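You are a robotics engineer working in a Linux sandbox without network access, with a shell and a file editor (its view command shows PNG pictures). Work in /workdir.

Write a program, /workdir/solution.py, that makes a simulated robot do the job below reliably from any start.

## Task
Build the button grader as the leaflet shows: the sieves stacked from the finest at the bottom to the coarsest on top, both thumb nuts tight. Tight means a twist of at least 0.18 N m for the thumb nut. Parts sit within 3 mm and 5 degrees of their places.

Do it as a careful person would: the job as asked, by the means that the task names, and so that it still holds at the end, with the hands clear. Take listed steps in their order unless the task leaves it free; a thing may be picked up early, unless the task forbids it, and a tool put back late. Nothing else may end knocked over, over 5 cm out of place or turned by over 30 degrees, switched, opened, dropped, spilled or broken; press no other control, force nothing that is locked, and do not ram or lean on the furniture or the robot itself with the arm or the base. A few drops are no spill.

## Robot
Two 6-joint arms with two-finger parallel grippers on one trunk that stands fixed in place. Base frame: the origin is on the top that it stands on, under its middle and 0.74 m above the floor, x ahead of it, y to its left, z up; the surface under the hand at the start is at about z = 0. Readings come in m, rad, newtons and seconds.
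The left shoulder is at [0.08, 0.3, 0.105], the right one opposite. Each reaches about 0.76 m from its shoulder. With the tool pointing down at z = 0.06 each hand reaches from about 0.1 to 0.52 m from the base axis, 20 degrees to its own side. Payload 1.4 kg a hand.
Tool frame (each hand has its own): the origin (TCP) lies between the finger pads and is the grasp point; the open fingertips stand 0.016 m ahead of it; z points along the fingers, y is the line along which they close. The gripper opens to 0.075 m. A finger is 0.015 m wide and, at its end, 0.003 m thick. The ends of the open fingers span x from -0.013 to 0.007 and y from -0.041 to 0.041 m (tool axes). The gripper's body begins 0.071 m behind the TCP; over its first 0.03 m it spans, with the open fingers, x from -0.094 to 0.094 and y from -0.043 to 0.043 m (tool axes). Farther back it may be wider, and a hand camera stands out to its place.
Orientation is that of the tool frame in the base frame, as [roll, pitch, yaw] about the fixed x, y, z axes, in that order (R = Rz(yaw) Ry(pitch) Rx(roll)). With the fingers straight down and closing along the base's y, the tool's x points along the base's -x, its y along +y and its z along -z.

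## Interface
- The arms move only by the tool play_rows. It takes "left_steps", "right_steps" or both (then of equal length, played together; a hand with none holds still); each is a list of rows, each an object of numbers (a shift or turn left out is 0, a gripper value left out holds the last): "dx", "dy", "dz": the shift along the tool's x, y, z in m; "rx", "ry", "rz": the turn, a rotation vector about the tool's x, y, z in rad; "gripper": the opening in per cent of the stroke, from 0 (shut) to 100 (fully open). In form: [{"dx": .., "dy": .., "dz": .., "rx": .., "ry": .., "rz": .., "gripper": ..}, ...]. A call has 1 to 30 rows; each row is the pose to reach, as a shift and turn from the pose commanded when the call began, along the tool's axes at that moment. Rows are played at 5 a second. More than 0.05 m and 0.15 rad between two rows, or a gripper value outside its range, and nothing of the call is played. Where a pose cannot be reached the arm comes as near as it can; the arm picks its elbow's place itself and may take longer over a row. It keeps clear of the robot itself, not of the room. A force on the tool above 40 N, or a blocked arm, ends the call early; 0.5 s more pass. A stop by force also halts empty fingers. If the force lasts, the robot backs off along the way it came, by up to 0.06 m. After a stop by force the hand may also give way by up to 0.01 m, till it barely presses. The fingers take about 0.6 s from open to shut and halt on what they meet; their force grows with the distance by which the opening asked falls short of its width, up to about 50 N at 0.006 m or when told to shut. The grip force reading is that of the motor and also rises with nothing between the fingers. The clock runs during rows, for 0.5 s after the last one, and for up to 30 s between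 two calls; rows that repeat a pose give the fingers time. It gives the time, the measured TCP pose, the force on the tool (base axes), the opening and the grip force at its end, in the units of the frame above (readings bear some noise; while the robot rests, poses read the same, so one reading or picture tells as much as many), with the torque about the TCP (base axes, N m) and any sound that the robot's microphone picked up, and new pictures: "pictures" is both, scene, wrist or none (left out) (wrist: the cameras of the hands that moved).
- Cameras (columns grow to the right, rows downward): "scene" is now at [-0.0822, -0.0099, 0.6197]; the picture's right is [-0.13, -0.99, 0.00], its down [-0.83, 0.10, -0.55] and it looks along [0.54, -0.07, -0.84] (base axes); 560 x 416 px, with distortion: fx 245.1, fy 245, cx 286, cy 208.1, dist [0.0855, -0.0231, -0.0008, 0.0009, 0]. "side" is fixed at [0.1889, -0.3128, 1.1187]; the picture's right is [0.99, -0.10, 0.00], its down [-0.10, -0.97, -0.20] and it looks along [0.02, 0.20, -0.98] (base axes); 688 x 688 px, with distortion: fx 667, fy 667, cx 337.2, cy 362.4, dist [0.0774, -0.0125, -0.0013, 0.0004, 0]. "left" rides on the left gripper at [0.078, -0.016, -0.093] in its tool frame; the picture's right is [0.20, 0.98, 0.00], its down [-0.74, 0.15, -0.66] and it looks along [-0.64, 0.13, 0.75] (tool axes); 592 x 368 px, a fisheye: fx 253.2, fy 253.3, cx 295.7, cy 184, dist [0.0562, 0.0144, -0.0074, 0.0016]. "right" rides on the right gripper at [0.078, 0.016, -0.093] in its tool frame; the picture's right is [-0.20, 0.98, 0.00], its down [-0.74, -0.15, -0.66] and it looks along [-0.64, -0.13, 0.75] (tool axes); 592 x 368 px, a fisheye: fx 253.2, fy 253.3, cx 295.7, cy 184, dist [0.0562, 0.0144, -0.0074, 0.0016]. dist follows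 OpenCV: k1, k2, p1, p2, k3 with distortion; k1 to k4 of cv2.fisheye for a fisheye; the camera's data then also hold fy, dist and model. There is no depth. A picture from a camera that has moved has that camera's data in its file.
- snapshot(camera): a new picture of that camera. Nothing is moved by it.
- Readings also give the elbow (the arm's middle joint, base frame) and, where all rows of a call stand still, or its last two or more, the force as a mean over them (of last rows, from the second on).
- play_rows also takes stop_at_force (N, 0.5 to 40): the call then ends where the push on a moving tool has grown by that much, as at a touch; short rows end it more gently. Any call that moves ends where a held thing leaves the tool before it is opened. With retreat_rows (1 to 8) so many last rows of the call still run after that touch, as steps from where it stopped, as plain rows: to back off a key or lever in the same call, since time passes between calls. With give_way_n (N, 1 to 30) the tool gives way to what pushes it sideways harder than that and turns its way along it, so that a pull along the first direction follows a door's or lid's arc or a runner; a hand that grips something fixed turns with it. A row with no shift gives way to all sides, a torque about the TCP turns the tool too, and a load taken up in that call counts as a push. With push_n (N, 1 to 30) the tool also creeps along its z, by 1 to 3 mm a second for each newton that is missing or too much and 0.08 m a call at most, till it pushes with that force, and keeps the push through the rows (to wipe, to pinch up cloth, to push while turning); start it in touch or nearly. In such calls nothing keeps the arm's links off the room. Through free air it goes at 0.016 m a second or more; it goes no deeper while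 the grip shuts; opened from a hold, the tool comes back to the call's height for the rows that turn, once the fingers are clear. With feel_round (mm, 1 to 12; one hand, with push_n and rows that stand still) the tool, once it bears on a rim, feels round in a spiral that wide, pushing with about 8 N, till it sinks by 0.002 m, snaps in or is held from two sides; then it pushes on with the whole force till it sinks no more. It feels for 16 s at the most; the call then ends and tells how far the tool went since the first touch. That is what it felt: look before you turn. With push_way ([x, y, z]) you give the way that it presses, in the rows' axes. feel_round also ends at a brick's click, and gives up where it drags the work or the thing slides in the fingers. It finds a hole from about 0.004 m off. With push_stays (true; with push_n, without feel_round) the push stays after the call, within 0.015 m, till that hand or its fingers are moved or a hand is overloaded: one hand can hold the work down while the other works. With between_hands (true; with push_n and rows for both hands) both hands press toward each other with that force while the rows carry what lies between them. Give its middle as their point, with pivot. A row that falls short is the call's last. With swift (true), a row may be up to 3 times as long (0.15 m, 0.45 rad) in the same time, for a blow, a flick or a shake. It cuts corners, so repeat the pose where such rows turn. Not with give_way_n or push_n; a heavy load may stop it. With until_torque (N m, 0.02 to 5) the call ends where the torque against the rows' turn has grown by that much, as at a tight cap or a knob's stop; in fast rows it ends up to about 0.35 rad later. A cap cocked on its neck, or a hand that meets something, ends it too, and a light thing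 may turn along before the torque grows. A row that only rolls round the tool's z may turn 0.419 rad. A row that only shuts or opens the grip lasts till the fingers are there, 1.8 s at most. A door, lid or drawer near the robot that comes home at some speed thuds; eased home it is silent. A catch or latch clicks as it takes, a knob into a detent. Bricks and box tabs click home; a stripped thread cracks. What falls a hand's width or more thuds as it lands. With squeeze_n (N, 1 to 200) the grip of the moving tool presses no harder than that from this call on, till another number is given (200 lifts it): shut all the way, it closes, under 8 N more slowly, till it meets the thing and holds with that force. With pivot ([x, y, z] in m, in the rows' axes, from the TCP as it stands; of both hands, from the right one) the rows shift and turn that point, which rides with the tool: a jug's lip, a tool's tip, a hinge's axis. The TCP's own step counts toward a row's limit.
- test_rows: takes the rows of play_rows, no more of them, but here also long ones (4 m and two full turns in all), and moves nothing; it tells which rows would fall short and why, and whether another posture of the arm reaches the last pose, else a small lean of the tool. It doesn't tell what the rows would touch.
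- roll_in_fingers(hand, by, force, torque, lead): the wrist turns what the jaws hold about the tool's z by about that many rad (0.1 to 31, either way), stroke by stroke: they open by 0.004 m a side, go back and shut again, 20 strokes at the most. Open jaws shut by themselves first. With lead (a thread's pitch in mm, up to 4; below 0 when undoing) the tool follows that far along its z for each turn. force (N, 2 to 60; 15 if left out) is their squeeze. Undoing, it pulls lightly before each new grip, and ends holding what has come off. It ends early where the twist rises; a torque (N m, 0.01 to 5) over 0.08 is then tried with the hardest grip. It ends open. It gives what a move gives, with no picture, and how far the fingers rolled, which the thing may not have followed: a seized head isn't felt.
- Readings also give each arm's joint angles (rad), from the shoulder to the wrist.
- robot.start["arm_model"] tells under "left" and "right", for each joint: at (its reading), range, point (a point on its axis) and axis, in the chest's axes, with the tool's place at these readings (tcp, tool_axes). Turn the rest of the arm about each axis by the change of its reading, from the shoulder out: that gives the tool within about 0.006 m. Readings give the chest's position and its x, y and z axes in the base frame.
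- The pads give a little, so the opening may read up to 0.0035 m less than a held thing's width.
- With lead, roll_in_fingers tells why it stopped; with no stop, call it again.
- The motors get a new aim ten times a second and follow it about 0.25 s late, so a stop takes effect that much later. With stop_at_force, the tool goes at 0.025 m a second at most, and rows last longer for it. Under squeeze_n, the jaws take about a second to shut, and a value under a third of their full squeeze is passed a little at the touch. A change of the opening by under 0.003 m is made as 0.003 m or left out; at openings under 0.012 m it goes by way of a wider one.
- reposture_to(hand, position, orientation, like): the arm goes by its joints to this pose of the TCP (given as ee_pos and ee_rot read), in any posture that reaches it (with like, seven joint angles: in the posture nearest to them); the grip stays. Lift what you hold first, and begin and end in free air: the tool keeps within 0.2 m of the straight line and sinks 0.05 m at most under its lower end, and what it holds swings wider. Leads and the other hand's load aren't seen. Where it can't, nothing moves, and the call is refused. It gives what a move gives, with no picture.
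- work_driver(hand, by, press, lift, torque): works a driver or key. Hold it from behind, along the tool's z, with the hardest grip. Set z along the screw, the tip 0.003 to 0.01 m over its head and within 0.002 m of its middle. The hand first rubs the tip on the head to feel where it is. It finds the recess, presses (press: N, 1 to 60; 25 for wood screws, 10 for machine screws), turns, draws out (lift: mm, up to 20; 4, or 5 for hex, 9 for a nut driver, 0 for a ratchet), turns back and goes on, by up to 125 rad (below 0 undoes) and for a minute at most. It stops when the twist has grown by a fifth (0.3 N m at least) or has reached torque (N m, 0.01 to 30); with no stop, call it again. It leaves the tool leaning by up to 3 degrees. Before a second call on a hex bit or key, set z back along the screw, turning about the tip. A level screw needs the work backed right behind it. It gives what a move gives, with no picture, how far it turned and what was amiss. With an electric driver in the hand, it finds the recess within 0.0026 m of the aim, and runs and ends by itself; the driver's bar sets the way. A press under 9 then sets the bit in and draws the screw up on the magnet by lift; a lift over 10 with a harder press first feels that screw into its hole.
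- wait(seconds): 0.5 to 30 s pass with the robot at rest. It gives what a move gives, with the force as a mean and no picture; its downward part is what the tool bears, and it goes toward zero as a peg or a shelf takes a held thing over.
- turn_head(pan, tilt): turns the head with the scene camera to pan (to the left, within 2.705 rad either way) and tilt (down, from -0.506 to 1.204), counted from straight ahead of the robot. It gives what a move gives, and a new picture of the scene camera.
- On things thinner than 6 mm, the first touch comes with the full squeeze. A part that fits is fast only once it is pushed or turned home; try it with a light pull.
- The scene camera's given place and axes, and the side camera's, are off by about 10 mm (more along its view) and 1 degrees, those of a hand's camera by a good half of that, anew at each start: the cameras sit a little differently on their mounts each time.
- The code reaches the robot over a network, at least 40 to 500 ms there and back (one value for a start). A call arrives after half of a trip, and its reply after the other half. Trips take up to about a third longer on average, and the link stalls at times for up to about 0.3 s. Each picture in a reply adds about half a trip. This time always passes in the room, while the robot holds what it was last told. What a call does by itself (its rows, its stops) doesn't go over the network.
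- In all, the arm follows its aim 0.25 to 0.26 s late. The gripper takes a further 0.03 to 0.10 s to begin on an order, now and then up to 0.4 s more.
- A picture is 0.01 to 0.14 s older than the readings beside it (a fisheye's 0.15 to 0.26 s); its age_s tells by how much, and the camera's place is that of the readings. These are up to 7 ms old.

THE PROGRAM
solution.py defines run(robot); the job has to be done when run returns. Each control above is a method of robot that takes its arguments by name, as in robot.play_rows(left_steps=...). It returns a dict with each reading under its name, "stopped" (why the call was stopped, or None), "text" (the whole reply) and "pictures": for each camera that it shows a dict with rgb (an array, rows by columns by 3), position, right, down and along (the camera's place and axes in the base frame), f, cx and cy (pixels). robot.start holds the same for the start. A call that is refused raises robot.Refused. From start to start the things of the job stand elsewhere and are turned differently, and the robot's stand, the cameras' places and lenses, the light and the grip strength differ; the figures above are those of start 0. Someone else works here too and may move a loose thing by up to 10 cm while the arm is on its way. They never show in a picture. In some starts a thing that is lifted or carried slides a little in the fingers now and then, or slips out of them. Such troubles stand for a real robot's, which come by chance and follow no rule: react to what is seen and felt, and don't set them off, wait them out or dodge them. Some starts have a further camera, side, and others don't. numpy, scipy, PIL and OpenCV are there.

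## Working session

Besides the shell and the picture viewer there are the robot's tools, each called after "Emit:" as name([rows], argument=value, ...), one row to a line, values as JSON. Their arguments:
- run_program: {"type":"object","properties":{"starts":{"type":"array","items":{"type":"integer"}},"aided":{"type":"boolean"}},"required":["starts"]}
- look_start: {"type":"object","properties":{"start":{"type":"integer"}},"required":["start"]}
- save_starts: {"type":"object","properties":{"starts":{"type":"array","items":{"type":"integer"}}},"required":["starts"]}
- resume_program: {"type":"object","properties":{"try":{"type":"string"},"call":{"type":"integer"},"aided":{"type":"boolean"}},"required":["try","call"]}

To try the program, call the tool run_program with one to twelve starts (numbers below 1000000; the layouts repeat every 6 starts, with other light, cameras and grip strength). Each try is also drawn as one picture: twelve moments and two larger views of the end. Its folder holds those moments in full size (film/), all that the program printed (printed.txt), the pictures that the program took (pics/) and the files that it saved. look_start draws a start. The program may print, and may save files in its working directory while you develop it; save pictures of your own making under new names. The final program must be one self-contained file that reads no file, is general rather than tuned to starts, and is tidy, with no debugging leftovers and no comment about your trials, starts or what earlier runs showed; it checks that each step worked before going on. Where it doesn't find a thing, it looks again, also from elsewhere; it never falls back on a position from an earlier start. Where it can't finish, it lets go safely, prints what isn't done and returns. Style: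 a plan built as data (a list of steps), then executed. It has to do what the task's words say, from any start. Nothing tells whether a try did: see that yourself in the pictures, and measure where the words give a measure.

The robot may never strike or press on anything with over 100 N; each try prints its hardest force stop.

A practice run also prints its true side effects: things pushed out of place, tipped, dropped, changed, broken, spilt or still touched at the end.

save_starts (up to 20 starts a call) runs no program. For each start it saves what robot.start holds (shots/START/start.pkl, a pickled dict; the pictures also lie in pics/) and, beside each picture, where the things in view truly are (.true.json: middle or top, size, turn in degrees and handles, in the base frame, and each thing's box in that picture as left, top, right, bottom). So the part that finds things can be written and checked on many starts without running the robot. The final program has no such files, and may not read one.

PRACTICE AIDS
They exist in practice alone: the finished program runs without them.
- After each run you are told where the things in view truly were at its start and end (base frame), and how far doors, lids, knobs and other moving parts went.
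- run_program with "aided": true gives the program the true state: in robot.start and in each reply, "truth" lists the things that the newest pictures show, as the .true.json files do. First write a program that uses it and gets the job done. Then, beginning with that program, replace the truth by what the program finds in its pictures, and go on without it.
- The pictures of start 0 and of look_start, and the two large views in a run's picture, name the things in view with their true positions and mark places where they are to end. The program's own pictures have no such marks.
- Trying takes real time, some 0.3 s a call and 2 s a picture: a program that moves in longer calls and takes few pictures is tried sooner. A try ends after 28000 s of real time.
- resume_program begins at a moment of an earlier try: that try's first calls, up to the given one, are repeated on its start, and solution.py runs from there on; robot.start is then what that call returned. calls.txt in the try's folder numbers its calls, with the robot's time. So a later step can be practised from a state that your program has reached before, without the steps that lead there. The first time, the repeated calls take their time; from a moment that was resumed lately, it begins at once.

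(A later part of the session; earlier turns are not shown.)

Emit:
run_program(starts=[12,13,14,15,16,17,18,19,20,21,22,23], aided=true)

```text
start 12: the program ran to its end; ended at 1811 s after 1015 calls; force stops 0; side effects: none; picture: runs/026_start12/film.png
truly, at the start (base frame, m): grader base middle [0.27, -0.057, 0.118], turned -90.0 degrees; catch pan middle [0.182, -0.241, 0.013], turned -84.0 degrees; sieve middle [0.368, 0.26, 0.015], turned -117.0 degrees; sieve middle [0.212, -0.414, 0.015], turned -89.0 degrees; sieve middle [0.233, 0.13, 0.015], turned -99.0 degrees; sieve middle [0.381, -0.248, 0.015], turned -93.0 degrees; sieve middle [0.214, 0.289, 0.015], turned -74.0 degrees; sieve middle [0.368, 0.13, 0.015], turned -72.0 degrees; grader lid middle [0.383, -0.391, 0.014], turned -82.0 degrees; clamp bar middle [0.41, -0.058, 0.007], turned -95.0 degrees; rubber washer middle [0.391, 0.391, 0.005], turned -82.0 degrees; rubber washer middle [0.48, -0.417, 0.005], turned -75.0 degrees; thumb nut middle [0.273, 0.393, 0.009], turned -114.0 degrees; thumb nut middle [0.231, -0.505, 0.009], turned -110.0 degrees; leaflet middle [0.569, 0.242, 0.133], turned -88.0 degrees
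truly, at the end (base frame, m): grader base middle [0.269, -0.057, 0.118], turned -90.0 degrees; catch pan middle [0.269, -0.057, 0.022], turned -29.0 degrees; sieve middle [0.269, -0.057, 0.044], turned -161.0 degrees; sieve middle [0.268, -0.058, 0.068], turned 16.0 degrees; sieve middle [0.267, -0.058, 0.092], turned -127.0 degrees; sieve middle [0.267, -0.057, 0.116], turned -49.0 degrees; sieve middle [0.267, -0.057, 0.14], turned -164.0 degrees; sieve middle [0.267, -0.057, 0.164], turned -99.0 degrees; grader lid middle [0.268, -0.056, 0.187], turned -22.0 degrees; clamp bar middle [0.269, -0.057, 0.209], turned -90.0 degrees; rubber washer middle [0.269, 0.029, 0.221], turned 170.0 degrees; rubber washer middle [0.27, -0.142, 0.221], turned 13.0 degrees; thumb nut middle [0.269, 0.029, 0.235], turned 155.0 degrees; thumb nut middle [0.269, -0.143, 0.235], turned -32.0 degrees; leaflet middle [0.569, 0.242, 0.133], turned -88.0 degrees
truly, parts that move: light switch rocker turns from -7 (shut) to 7 (open) degrees: 7 at the start, 7 to 7 on the way, 7 at the end
[120] Trying to stack the yellow sieve: the yellow does not sit right.
[1015] The grader is built.
[1015] END t=1811 pics=238 cpu=143 real=4815

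start 13: the program ran to its end; ended at 1678 s after 937 calls; force stops 0; side effects: none; picture: runs/026_start13/film.png
truly, at the start (base frame, m): grader base middle [0.246, -0.065, 0.118], turned -96.0 degrees; catch pan middle [0.212, -0.249, 0.013], turned -85.0 degrees; sieve middle [0.369, 0.258, 0.015], turned -111.0 degrees; sieve middle [0.223, -0.397, 0.015], turned -115.0 degrees; sieve middle [0.206, 0.129, 0.015], turned -90.0 degrees; sieve middle [0.407, -0.262, 0.015], turned -88.0 degrees; sieve middle [0.216, 0.269, 0.015], turned -89.0 degrees; sieve middle [0.368, 0.13, 0.015], turned -72.0 degrees; grader lid middle [0.366, -0.397, 0.014], turned -89.0 degrees; clamp bar middle [0.409, -0.083, 0.007], turned -96.0 degrees; rubber washer middle [0.369, 0.392, 0.005], turned -63.0 degrees; rubber washer middle [0.317, -0.476, 0.005], turned -95.0 degrees; thumb nut middle [0.28, 0.367, 0.009], turned -84.0 degrees; thumb nut middle [0.195, -0.517, 0.009], turned -121.0 degrees; leaflet middle [0.554, 0.213, 0.133], turned -90.0 degrees
truly, at the end (base frame, m): grader base middle [0.246, -0.065, 0.118], turned -96.0 degrees; catch pan middle [0.246, -0.066, 0.022], turned -46.0 degrees; sieve middle [0.245, -0.066, 0.044], turned -146.0 degrees; sieve middle [0.245, -0.065, 0.068], turned -4.0 degrees; sieve middle [0.246, -0.064, 0.092], turned -111.0 degrees; sieve middle [0.246, -0.063, 0.116], turned -55.0 degrees; sieve middle [0.246, -0.063, 0.14], turned -161.0 degrees; sieve middle [0.247, -0.064, 0.164], turned -91.0 degrees; grader lid middle [0.247, -0.064, 0.187], turned -24.0 degrees; clamp bar middle [0.246, -0.065, 0.209], turned -95.0 degrees; rubber washer middle [0.254, 0.021, 0.221], turned -160.0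 degrees; rubber washer middle [0.239, -0.15, 0.221], turned -5.0 degrees; thumb nut middle [0.255, 0.02, 0.235], turned -151.0 degrees; thumb nut middle [0.238, -0.151, 0.235], turned -9.0 degrees; leaflet middle [0.554, 0.213, 0.133], turned -90.0 degrees
truly, parts that move: light switch rocker turns from -7 (shut) to 7 (open) degrees: 7 at the start, 7 to 7 on the way, 7 at the end
[253] Trying to stack the orange sieve: the orange does not sit right.
[937] The grader is built.
[937] END t=1678 pics=212 cpu=124 real=4496

start 14: the program ran to its end; ended at 1834 s after 958 calls; force stops 0; side effects: none; picture: runs/026_start14/film.png
truly, at the start (base frame, m): grader base middle [0.281, -0.058, 0.118], turned -89.0 degrees; catch pan middle [0.191, -0.259, 0.013], turned -67.0 degrees; sieve middle [0.368, 0.26, 0.015], turned -117.0 degrees; sieve middle [0.21, -0.407, 0.015], turned -95.0 degrees; sieve middle [0.217, 0.121, 0.015], turned -95.0 degrees; sieve middle [0.413, -0.253, 0.015], turned -77.0 degrees; sieve middle [0.18, 0.249, 0.015], turned -80.0 degrees; sieve middle [0.368, 0.13, 0.015], turned -72.0 degrees; grader lid middle [0.394, -0.392, 0.014], turned -94.0 degrees; clamp bar middle [0.446, -0.055, 0.007], turned -77.0 degrees; rubber washer middle [0.346, 0.388, 0.005], turned -84.0 degrees; rubber washer middle [0.492, -0.457, 0.005], turned -102.0 degrees; thumb nut middle [0.248, 0.367, 0.009], turned -75.0 degrees; thumb nut middle [0.304, -0.5, 0.009], turned -120.0 degrees; leaflet middle [0.576, 0.311, 0.133], turned -90.0 degrees
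truly, at the end (base frame, m): grader base middle [0.281, -0.057, 0.118], turned -89.0 degrees; catch pan middle [0.28, -0.058, 0.022], turned -8.0 degrees; sieve middle [0.279, -0.058, 0.044], turned -159.0 degrees; sieve middle [0.279, -0.058, 0.068], turned 24.0 degrees; sieve middle [0.279, -0.058, 0.092], turned -93.0 degrees; sieve middle [0.28, -0.058, 0.116], turned -32.0 degrees; sieve middle [0.28, -0.058, 0.14], turned -139.0 degrees; sieve middle [0.281, -0.057, 0.164], turned -101.0 degrees; grader lid middle [0.281, -0.057, 0.187], turned -33.0 degrees; clamp bar middle [0.28, -0.057, 0.209], turned -89.0 degrees; rubber washer middle [0.278, 0.029, 0.221], turned 177.0 degrees; rubber washer middle [0.283, -0.143, 0.221], turned -4.0 degrees; thumb nut middle [0.278, 0.029, 0.235], turned -167.0 degrees; thumb nut middle [0.283, -0.143, 0.235], turned -55.0 degrees; leaflet middle [0.576, 0.311, 0.133], turned -90.0 degrees
truly, parts that move: light switch rocker turns from -7 (shut) to 7 (open) degrees: 7 at the start, 7 to 7 on the way, 7 at the end
[297] Trying to stack the red sieve: the red does not sit right.
[584] Trying to start the right nut: the right arm was stopped: stopped in row 10 (right hand): the held thing left the tool; the commanded pose is now the measured one.
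[958] The grader is built.
[958] END t=1834 pics=228 cpu=143 real=4803

start 15: the program ran to its end; ended at 2061 s after 915 calls; force stops 0; side effects: none; picture: runs/026_start15/film.png
truly, at the start (base frame, m): grader base middle [0.235, -0.069, 0.118], turned -93.0 degrees; catch pan middle [0.207, -0.255, 0.013], turned -96.0 degrees; sieve middle [0.368, 0.26, 0.015], turned -117.0 degrees; sieve middle [0.21, -0.388, 0.015], turned -101.0 degrees; sieve middle [0.233, 0.13, 0.015], turned -99.0 degrees; sieve middle [0.505, -0.119, 0.015], turned -107.0 degrees; sieve middle [0.219, 0.296, 0.015], turned -76.0 degrees; sieve middle [0.373, 0.131, 0.015], turned -76.0 degrees; grader lid middle [0.37, -0.364, 0.014], turned -63.0 degrees; clamp bar middle [0.383, -0.15, 0.007], turned -91.0 degrees; rubber washer middle [0.383, 0.36, 0.005], turned -91.0 degrees; rubber washer middle [0.523, -0.388, 0.005], turned -124.0 degrees; thumb nut middle [0.326, 0.399, 0.009], turned -83.0 degrees; thumb nut middle [0.2, -0.483, 0.009], turned -76.0 degrees; leaflet middle [0.556, 0.263, 0.133], turned -90.0 degrees
truly, at the end (base frame, m): grader base middle [0.235, -0.069, 0.118], turned -93.0 degrees; catch pan middle [0.235, -0.069, 0.022], turned -56.0 degrees; sieve middle [0.235, -0.069, 0.044], turned -166.0 degrees; sieve middle [0.234, -0.069, 0.068], turned -2.0 degrees; sieve middle [0.234, -0.069, 0.092], turned -100.0 degrees; sieve middle [0.235, -0.069, 0.116], turned -85.0 degrees; sieve middle [0.235, -0.069, 0.14], turned -155.0 degrees; sieve middle [0.236, -0.068, 0.164], turned -107.0 degrees; grader lid middle [0.236, -0.068, 0.187], turned 5.0 degrees; clamp bar middle [0.235, -0.069, 0.209], turned -93.0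 degrees; rubber washer middle [0.24, 0.017, 0.221], turned 176.0 degrees; rubber washer middle [0.231, -0.155, 0.221], turned -38.0 degrees; thumb nut middle [0.24, 0.017, 0.235], turned -152.0 degrees; thumb nut middle [0.23, -0.155, 0.235], turned 46.0 degrees; leaflet middle [0.556, 0.263, 0.133], turned -90.0 degrees
truly, parts that move: light switch rocker turns from -7 (shut) to 7 (open) degrees: 7 at the start, 7 to 7 on the way, 7 at the end
[915] The grader is built.
[915] END t=2061 pics=214 cpu=127 real=5268

start 16: the program ran to its end; ended at 2068 s after 1033 calls; force stops 0; side effects: none; picture: runs/026_start16/film.png
truly, at the start (base frame, m): grader base middle [0.327, 0.084, 0.118], turned -82.0 degrees; catch pan middle [0.145, 0.019, 0.013], turned -97.0 degrees; sieve middle [0.418, 0.41, 0.015], turned -117.0 degrees; sieve middle [0.171, -0.245, 0.015], turned -90.0 degrees; sieve middle [0.281, 0.279, 0.015], turned -88.0 degrees; sieve middle [0.49, -0.094, 0.015], turned -74.0 degrees; sieve middle [0.199, 0.406, 0.015], turned -82.0 degrees; sieve middle [0.418, 0.28, 0.015], turned -72.0 degrees; grader lid middle [0.427, -0.231, 0.014], turned -98.0 degrees; clamp bar middle [0.453, 0.088, 0.007], turned -92.0 degrees; rubber washer middle [0.361, 0.558, 0.005], turned -116.0 degrees; rubber washer middle [0.325, -0.284, 0.005], turned -111.0 degrees; thumb nut middle [0.263, 0.511, 0.009], turned -121.0 degrees; thumb nut middle [0.245, -0.355, 0.009], turned -121.0 degrees; leaflet middle [0.615, 0.366, 0.133], turned -94.0 degrees
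truly, at the end (base frame, m): grader base middle [0.327, 0.084, 0.118], turned -84.0 degrees; catch pan middle [0.328, 0.083, 0.022], turned -72.0 degrees; sieve middle [0.328, 0.083, 0.044], turned 147.0 degrees; sieve middle [0.328, 0.084, 0.068], turned -10.0 degrees; sieve middle [0.328, 0.084, 0.092], turned -77.0 degrees; sieve middle [0.328, 0.084, 0.116], turned -40.0 degrees; sieve middle [0.328, 0.084, 0.14], turned 169.0 degrees; sieve middle [0.329, 0.084, 0.164], turned -105.0 degrees; grader lid middle [0.329, 0.084, 0.187], turned -61.0 degrees; clamp bar middle [0.327, 0.084, 0.21], turned -84.0 degrees; rubber washer middle [0.318, 0.169, 0.221], turned 141.0 degrees; rubber washer middle [0.336, -0.001, 0.221], turned -34.0 degrees; thumb nut middle [0.318, 0.17, 0.235], turned -173.0 degrees; thumb nut middle [0.337, -0.001, 0.235], turned -21.0 degrees; leaflet middle [0.615, 0.366, 0.133], turned -94.0 degrees
truly, parts that move: light switch rocker turns from -7 (shut) to 7 (open) degrees: 7 at the start, 7 to 7 on the way, 7 at the end
[100] Trying to stack the green sieve: the green is no longer where it was.
[1033] The grader is built.
[1033] END t=2068 pics=264 cpu=147 real=5246

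start 17: the program ran to its end; ended at 1836 s after 1099 calls; force stops 0; side effects: none; picture: runs/026_start17/film.png
truly, at the start (base frame, m): grader base middle [0.282, -0.072, 0.118], turned -91.0 degrees; catch pan middle [0.248, -0.253, 0.013], turned -96.0 degrees; sieve middle [0.368, 0.26, 0.015], turned -117.0 degrees; sieve middle [0.212, -0.4, 0.015], turned -100.0 degrees; sieve middle [0.228, 0.121, 0.015], turned -87.0 degrees; sieve middle [0.426, -0.24, 0.015], turned -75.0 degrees; sieve middle [0.224, 0.295, 0.015], turned -91.0 degrees; sieve middle [0.368, 0.13, 0.015], turned -72.0 degrees; grader lid middle [0.398, -0.384, 0.014], turned -72.0 degrees; clamp bar middle [0.398, -0.06, 0.007], turned -90.0 degrees; rubber washer middle [0.345, 0.406, 0.005], turned -60.0 degrees; rubber washer middle [0.394, -0.494, 0.005], turned -129.0 degrees; thumb nut middle [0.28, 0.383, 0.009], turned -71.0 degrees; thumb nut middle [0.315, -0.502, 0.009], turned -75.0 degrees; leaflet middle [0.548, 0.197, 0.133], turned -90.0 degrees
truly, at the end (base frame, m): grader base middle [0.282, -0.073, 0.118], turned -91.0 degrees; catch pan middle [0.282, -0.072, 0.022], turned -115.0 degrees; sieve middle [0.281, -0.072, 0.044], turned -149.0 degrees; sieve middle [0.281, -0.073, 0.068], turned 0.0 degrees; sieve middle [0.282, -0.073, 0.092], turned -89.0 degrees; sieve middle [0.283, -0.073, 0.116], turned -50.0 degrees; sieve middle [0.283, -0.073, 0.14], turned -166.0 degrees; sieve middle [0.283, -0.073, 0.164], turned -120.0 degrees; grader lid middle [0.283, -0.073, 0.187], turned -15.0 degrees; clamp bar middle [0.282, -0.073, 0.209], turned -91.0 degrees; rubber washer middle [0.284, 0.013, 0.221], turned -154.0 degrees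; rubber washer middle [0.281, -0.158, 0.221], turned -31.0 degrees; thumb nut middle [0.284, 0.013, 0.235], turned -148.0 degrees; thumb nut middle [0.28, -0.159, 0.235], turned 9.0 degrees; leaflet middle [0.548, 0.197, 0.133], turned -90.0 degrees
truly, parts that move: light switch rocker turns from -7 (shut) to 7 (open) degrees: 7 at the start, 7 to 7 on the way, 7 at the end
[515] Trying to put the bar over the studs: the bar does not go over its stud.
[1099] The grader is built.
[1099] END t=1836 pics=289 cpu=153 real=4835

start 18: the program ran to its end; ended at 1762 s after 1015 calls; force stops 0; side effects: none; picture: runs/026_start18/film.png
truly, at the start (base frame, m): grader base middle [0.27, -0.057, 0.118], turned -90.0 degrees; catch pan middle [0.182, -0.241, 0.013], turned -84.0 degrees; sieve middle [0.368, 0.26, 0.015], turned -117.0 degrees; sieve middle [0.212, -0.414, 0.015], turned -89.0 degrees; sieve middle [0.233, 0.13, 0.015], turned -99.0 degrees; sieve middle [0.381, -0.248, 0.015], turned -93.0 degrees; sieve middle [0.214, 0.289, 0.015], turned -74.0 degrees; sieve middle [0.368, 0.13, 0.015], turned -72.0 degrees; grader lid middle [0.383, -0.391, 0.014], turned -82.0 degrees; clamp bar middle [0.41, -0.058, 0.007], turned -95.0 degrees; rubber washer middle [0.391, 0.391, 0.005], turned -82.0 degrees; rubber washer middle [0.48, -0.417, 0.005], turned -75.0 degrees; thumb nut middle [0.273, 0.393, 0.009], turned -114.0 degrees; thumb nut middle [0.231, -0.505, 0.009], turned -110.0 degrees; leaflet middle [0.569, 0.242, 0.133], turned -88.0 degrees
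truly, at the end (base frame, m): grader base middle [0.27, -0.057, 0.118], turned -90.0 degrees; catch pan middle [0.27, -0.057, 0.022], turned -27.0 degrees; sieve middle [0.269, -0.057, 0.044], turned -131.0 degrees; sieve middle [0.268, -0.057, 0.068], turned 13.0 degrees; sieve middle [0.268, -0.058, 0.092], turned -128.0 degrees; sieve middle [0.268, -0.058, 0.116], turned -50.0 degrees; sieve middle [0.268, -0.058, 0.14], turned -146.0 degrees; sieve middle [0.268, -0.057, 0.164], turned -97.0 degrees; grader lid middle [0.269, -0.057, 0.187], turned -22.0 degrees; clamp bar middle [0.269, -0.057, 0.21], turned -89.0 degrees; rubber washer middle [0.269, 0.028, 0.221], turned -173.0 degrees; rubber washer middle [0.271, -0.143, 0.221], turned 60.0 degrees; thumb nut middle [0.269, 0.029, 0.235], turned 152.0 degrees; thumb nut middle [0.27, -0.143, 0.235], turned -21.0 degrees; leaflet middle [0.569, 0.242, 0.133], turned -88.0 degrees
truly, parts that move: light switch rocker turns from -7 (shut) to 7 (open) degrees: 7 at the start, 7 to 7 on the way, 7 at the end
[143] Trying to stack the yellow sieve: the yellow does not sit right.
[217] Trying to stack the white sieve: the white is no longer where it was.
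[1015] The grader is built.
[1015] END t=1762 pics=256 cpu=144 real=4529

start 19: the program ran to its end; ended at 590 s after 319 calls; force stops 0; side effects: none; picture: runs/026_start19/film.png
truly, at the start (base frame, m): grader base middle [0.246, -0.065, 0.118], turned -96.0 degrees; catch pan middle [0.212, -0.249, 0.013], turned -85.0 degrees; sieve middle [0.369, 0.258, 0.015], turned -111.0 degrees; sieve middle [0.223, -0.397, 0.015], turned -115.0 degrees; sieve middle [0.206, 0.129, 0.015], turned -90.0 degrees; sieve middle [0.407, -0.262, 0.015], turned -88.0 degrees; sieve middle [0.216, 0.269, 0.015], turned -89.0 degrees; sieve middle [0.368, 0.13, 0.015], turned -72.0 degrees; grader lid middle [0.366, -0.397, 0.014], turned -89.0 degrees; clamp bar middle [0.409, -0.083, 0.007], turned -96.0 degrees; rubber washer middle [0.369, 0.392, 0.005], turned -63.0 degrees; rubber washer middle [0.317, -0.476, 0.005], turned -95.0 degrees; thumb nut middle [0.28, 0.367, 0.009], turned -84.0 degrees; thumb nut middle [0.195, -0.517, 0.009], turned -121.0 degrees; leaflet middle [0.554, 0.213, 0.133], turned -90.0 degrees
truly, at the end (base frame, m): grader base middle [0.246, -0.065, 0.118], turned -96.0 degrees; catch pan middle [0.246, -0.065, 0.022], turned -46.0 degrees; sieve middle [0.246, -0.065, 0.044], turned -145.0 degrees; sieve middle [0.246, -0.066, 0.068], turned -3.0 degrees; sieve middle [0.247, -0.066, 0.092], turned -111.0 degrees; sieve middle [0.377, -0.149, 0.024], turned -126.0 degrees; sieve middle [0.216, 0.269, 0.015], turned -89.0 degrees; sieve middle [0.368, 0.13, 0.015], turned -72.0 degrees; grader lid middle [0.366, -0.397, 0.014], turned -89.0 degrees; clamp bar middle [0.41, -0.083, 0.007], turned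 -96.0 degrees; rubber washer middle [0.369, 0.392, 0.005], turned -63.0 degrees; rubber washer middle [0.317, -0.476, 0.005], turned -95.0 degrees; thumb nut middle [0.28, 0.367, 0.009], turned -84.0 degrees; thumb nut middle [0.195, -0.517, 0.009], turned -121.0 degrees; leaflet middle [0.554, 0.213, 0.133], turned -90.0 degrees
truly, parts that move: light switch rocker turns from -7 (shut) to 7 (open) degrees: 7 at the start, 7 to 7 on the way, 7 at the end
[205] Trying to stack the blue sieve: the blue is not seen in its place.
[286] Trying to stack the blue sieve: the blue is nowhere to be seen.
[292] Trying to stack the blue sieve: the blue is no longer where it was.
[300] Trying to stack the blue sieve: the blue is no longer where it was.
[305] Trying to stack the blue sieve: the blue is no longer where it was.
[310] Trying to stack the blue sieve: the blue is no longer where it was.
[318] Trying to stack the blue sieve: the blue is no longer where it was.
[319] Not done: stack the blue sieve; stack the orange sieve; stack the red sieve; put the lid on; put the bar over the studs; put the left washer on; put the right washer on; start the left nut; start the right nut; tighten the left nut; tighten the right nut; take the hands clear.
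[319] END t=590 pics=86 cpu=69 real=787

start 20: the program ran to its end; ended at 1770 s after 978 calls; force stops 0; side effects: none; picture: runs/026_start20/film.png
truly, at the start (base frame, m): grader base middle [0.281, -0.058, 0.118], turned -89.0 degrees; catch pan middle [0.191, -0.259, 0.013], turned -67.0 degrees; sieve middle [0.368, 0.26, 0.015], turned -117.0 degrees; sieve middle [0.21, -0.407, 0.015], turned -95.0 degrees; sieve middle [0.217, 0.121, 0.015], turned -95.0 degrees; sieve middle [0.413, -0.253, 0.015], turned -77.0 degrees; sieve middle [0.18, 0.249, 0.015], turned -80.0 degrees; sieve middle [0.368, 0.13, 0.015], turned -72.0 degrees; grader lid middle [0.394, -0.392, 0.014], turned -94.0 degrees; clamp bar middle [0.446, -0.055, 0.007], turned -77.0 degrees; rubber washer middle [0.346, 0.388, 0.005], turned -84.0 degrees; rubber washer middle [0.492, -0.457, 0.005], turned -102.0 degrees; thumb nut middle [0.248, 0.367, 0.009], turned -75.0 degrees; thumb nut middle [0.304, -0.5, 0.009], turned -120.0 degrees; leaflet middle [0.576, 0.311, 0.133], turned -90.0 degrees
truly, at the end (base frame, m): grader base middle [0.281, -0.058, 0.118], turned -89.0 degrees; catch pan middle [0.28, -0.058, 0.022], turned -9.0 degrees; sieve middle [0.28, -0.058, 0.044], turned -146.0 degrees; sieve middle [0.28, -0.058, 0.068], turned 22.0 degrees; sieve middle [0.28, -0.057, 0.092], turned -94.0 degrees; sieve middle [0.28, -0.057, 0.116], turned -32.0 degrees; sieve middle [0.28, -0.057, 0.14], turned -138.0 degrees; sieve middle [0.281, -0.057, 0.164], turned -100.0 degrees; grader lid middle [0.281, -0.057, 0.187], turned -35.0 degrees; clamp bar middle [0.28, -0.057, 0.209], turned -89.0 degrees; rubber washer middle [0.279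, 0.028, 0.221], turned -178.0 degrees; rubber washer middle [0.283, -0.144, 0.221], turned 18.0 degrees; thumb nut middle [0.279, 0.028, 0.235], turned -167.0 degrees; thumb nut middle [0.282, -0.144, 0.235], turned -33.0 degrees; leaflet middle [0.576, 0.311, 0.133], turned -90.0 degrees
truly, parts that move: light switch rocker turns from -7 (shut) to 7 (open) degrees: 7 at the start, 7 to 7 on the way, 7 at the end
[978] The grader is built.
[978] END t=1770 pics=240 cpu=144 real=4911

start 21: the program ran to its end; ended at 1783 s after 962 calls; force stops 0; side effects: none; picture: runs/026_start21/film.png
truly, at the start (base frame, m): grader base middle [0.235, -0.069, 0.118], turned -93.0 degrees; catch pan middle [0.207, -0.255, 0.013], turned -96.0 degrees; sieve middle [0.368, 0.26, 0.015], turned -117.0 degrees; sieve middle [0.21, -0.388, 0.015], turned -101.0 degrees; sieve middle [0.233, 0.13, 0.015], turned -99.0 degrees; sieve middle [0.505, -0.119, 0.015], turned -107.0 degrees; sieve middle [0.219, 0.296, 0.015], turned -76.0 degrees; sieve middle [0.373, 0.131, 0.015], turned -76.0 degrees; grader lid middle [0.37, -0.364, 0.014], turned -63.0 degrees; clamp bar middle [0.383, -0.15, 0.007], turned -91.0 degrees; rubber washer middle [0.383, 0.36, 0.005], turned -91.0 degrees; rubber washer middle [0.523, -0.388, 0.005], turned -124.0 degrees; thumb nut middle [0.326, 0.399, 0.009], turned -83.0 degrees; thumb nut middle [0.2, -0.483, 0.009], turned -76.0 degrees; leaflet middle [0.556, 0.263, 0.133], turned -90.0 degrees
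truly, at the end (base frame, m): grader base middle [0.235, -0.069, 0.118], turned -93.0 degrees; catch pan middle [0.235, -0.069, 0.022], turned -105.0 degrees; sieve middle [0.234, -0.069, 0.044], turned -167.0 degrees; sieve middle [0.234, -0.068, 0.068], turned -4.0 degrees; sieve middle [0.235, -0.068, 0.092], turned -115.0 degrees; sieve middle [0.235, -0.068, 0.116], turned -85.0 degrees; sieve middle [0.235, -0.069, 0.14], turned -153.0 degrees; sieve middle [0.235, -0.069, 0.164], turned -107.0 degrees; grader lid middle [0.235, -0.068, 0.187], turned 4.0 degrees; clamp bar middle [0.235, -0.069, 0.209], turned -93.0 degrees; rubber washer middle [0.239, 0.017, 0.221], turned -170.0 degrees; rubber washer middle [0.231, -0.155, 0.221], turned -36.0 degrees; thumb nut middle [0.24, 0.017, 0.235], turned -151.0 degrees; thumb nut middle [0.23, -0.155, 0.235], turned 56.0 degrees; leaflet middle [0.556, 0.263, 0.133], turned -90.0 degrees
truly, parts that move: light switch rocker turns from -7 (shut) to 7 (open) degrees: 7 at the start, 7 to 7 on the way, 7 at the end
[45] Trying to set the pan into the ring: the pan is no longer where it was.
[962] The grader is built.
[962] END t=1783 pics=227 cpu=136 real=4793

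start 22: the program ran to its end; ended at 1730 s after 972 calls; force stops 0; side effects: none; picture: runs/026_start22/film.png
truly, at the start (base frame, m): grader base middle [0.327, 0.084, 0.118], turned -82.0 degrees; catch pan middle [0.145, 0.019, 0.013], turned -97.0 degrees; sieve middle [0.418, 0.41, 0.015], turned -117.0 degrees; sieve middle [0.171, -0.245, 0.015], turned -90.0 degrees; sieve middle [0.281, 0.279, 0.015], turned -88.0 degrees; sieve middle [0.49, -0.094, 0.015], turned -74.0 degrees; sieve middle [0.199, 0.406, 0.015], turned -82.0 degrees; sieve middle [0.418, 0.28, 0.015], turned -72.0 degrees; grader lid middle [0.427, -0.231, 0.014], turned -98.0 degrees; clamp bar middle [0.453, 0.088, 0.007], turned -92.0 degrees; rubber washer middle [0.361, 0.558, 0.005], turned -116.0 degrees; rubber washer middle [0.325, -0.284, 0.005], turned -111.0 degrees; thumb nut middle [0.263, 0.511, 0.009], turned -121.0 degrees; thumb nut middle [0.245, -0.355, 0.009], turned -121.0 degrees; leaflet middle [0.615, 0.366, 0.133], turned -94.0 degrees
truly, at the end (base frame, m): grader base middle [0.327, 0.084, 0.118], turned -81.0 degrees; catch pan middle [0.326, 0.084, 0.022], turned -70.0 degrees; sieve middle [0.325, 0.084, 0.044], turned 150.0 degrees; sieve middle [0.326, 0.084, 0.068], turned -25.0 degrees; sieve middle [0.327, 0.084, 0.092], turned -79.0 degrees; sieve middle [0.326, 0.084, 0.116], turned -38.0 degrees; sieve middle [0.326, 0.084, 0.14], turned 169.0 degrees; sieve middle [0.327, 0.084, 0.164], turned -110.0 degrees; grader lid middle [0.327, 0.085, 0.187], turned -45.0 degrees; clamp bar middle [0.327, 0.083, 0.21], turned -81.0 degrees; rubber washer middle [0.313, 0.168, 0.221], turned 128.0 degrees; rubber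 washer middle [0.34, -0.001, 0.221], turned -27.0 degrees; thumb nut middle [0.313, 0.169, 0.235], turned -168.0 degrees; thumb nut middle [0.34, -0.001, 0.235], turned -23.0 degrees; leaflet middle [0.615, 0.366, 0.133], turned -94.0 degrees
truly, parts that move: light switch rocker turns from -7 (shut) to 7 (open) degrees: 7 at the start, 7 to 7 on the way, 7 at the end
[356] Trying to put the bar over the studs: the bar is no longer where it was.
[361] Trying to put the bar over the studs: the bar is no longer where it was.
[972] The grader is built.
[972] END t=1730 pics=227 cpu=127 real=4600

start 23: the program ran to its end; ended at 1958 s after 909 calls; force stops 0; side effects: none; picture: runs/026_start23/film.png
truly, at the start (base frame, m): grader base middle [0.282, -0.072, 0.118], turned -91.0 degrees; catch pan middle [0.248, -0.253, 0.013], turned -96.0 degrees; sieve middle [0.368, 0.26, 0.015], turned -117.0 degrees; sieve middle [0.212, -0.4, 0.015], turned -100.0 degrees; sieve middle [0.228, 0.121, 0.015], turned -87.0 degrees; sieve middle [0.426, -0.24, 0.015], turned -75.0 degrees; sieve middle [0.224, 0.295, 0.015], turned -91.0 degrees; sieve middle [0.368, 0.13, 0.015], turned -72.0 degrees; grader lid middle [0.398, -0.384, 0.014], turned -72.0 degrees; clamp bar middle [0.398, -0.06, 0.007], turned -90.0 degrees; rubber washer middle [0.345, 0.406, 0.005], turned -60.0 degrees; rubber washer middle [0.394, -0.494, 0.005], turned -129.0 degrees; thumb nut middle [0.28, 0.383, 0.009], turned -71.0 degrees; thumb nut middle [0.315, -0.502, 0.009], turned -75.0 degrees; leaflet middle [0.548, 0.197, 0.133], turned -90.0 degrees
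truly, at the end (base frame, m): grader base middle [0.282, -0.072, 0.118], turned -91.0 degrees; catch pan middle [0.281, -0.072, 0.022], turned -114.0 degrees; sieve middle [0.281, -0.073, 0.044], turned -148.0 degrees; sieve middle [0.281, -0.073, 0.068], turned 4.0 degrees; sieve middle [0.281, -0.072, 0.092], turned -86.0 degrees; sieve middle [0.281, -0.072, 0.116], turned -50.0 degrees; sieve middle [0.281, -0.072, 0.14], turned -169.0 degrees; sieve middle [0.282, -0.072, 0.164], turned -103.0 degrees; grader lid middle [0.282, -0.072, 0.187], turned -16.0 degrees; clamp bar middle [0.281, -0.072, 0.209], turned -91.0 degrees; rubber washer middle [0.283, 0.014, 0.221], turned -152.0 degrees; rubber washer middle [0.28, -0.158, 0.221], turned -43.0 degrees; thumb nut middle [0.283, 0.014, 0.235], turned -132.0 degrees; thumb nut middle [0.28, -0.158, 0.235], turned 11.0 degrees; leaflet middle [0.548, 0.197, 0.133], turned -90.0 degrees
truly, parts that move: light switch rocker turns from -7 (shut) to 7 (open) degrees: 7 at the start, 7 to 7 on the way, 7 at the end
[909] The grader is built.
[909] END t=1958 pics=212 cpu=121 real=4898
```

```bash
cd /workdir && ls && ls runs | tail -30 && wc -l src/*.py && cat lg.sh build.sh
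```

```text
__pycache__
build.sh
dev
lg.sh
mont.py
pics
runs
shots
solution.py
src
start0
view
xb.sh
017_start0
018_start0
019_start1
019_start2
019_start4
020_start0
020_start3
021_start1
022_start0
022_start1
023_start1
024_start1
025_start10
025_start11
025_start6
025_start7
025_start8
025_start9
026_start12
026_start13
026_start14
026_start15
026_start16
026_start17
026_start18
026_start19
026_start20
026_start21
026_start22
026_start23
  138 src/a_geom.py
  277 src/b_arm.py
  150 src/c_shapes.py
  118 src/d_view.py
  500 src/e_scene.py
  156 src/f_space.py
  544 src/g_work.py
   45 src/h_plan.py
 1928 total
#!/bin/sh
# lg.sh RUN [from,to] : condensed log
sed -n "${2:-1,\$}p" /workdir/runs/$1/log.txt | sed -E 's/ +/ /g' | cut -c1-${W:-260}
#!/bin/sh
# usage: build.sh            -> final solution
#        build.sh "dict(...)" -> with the development harness
cd /workdir
cat src/*.py > solution.py
if [ -n "$1" ]; then printf '\nCONFIG = %s\n' "$1" >> solution.py; cat dev/harness.py $2 >> solution.py; fi
python3 -m py_compile solution.py
```

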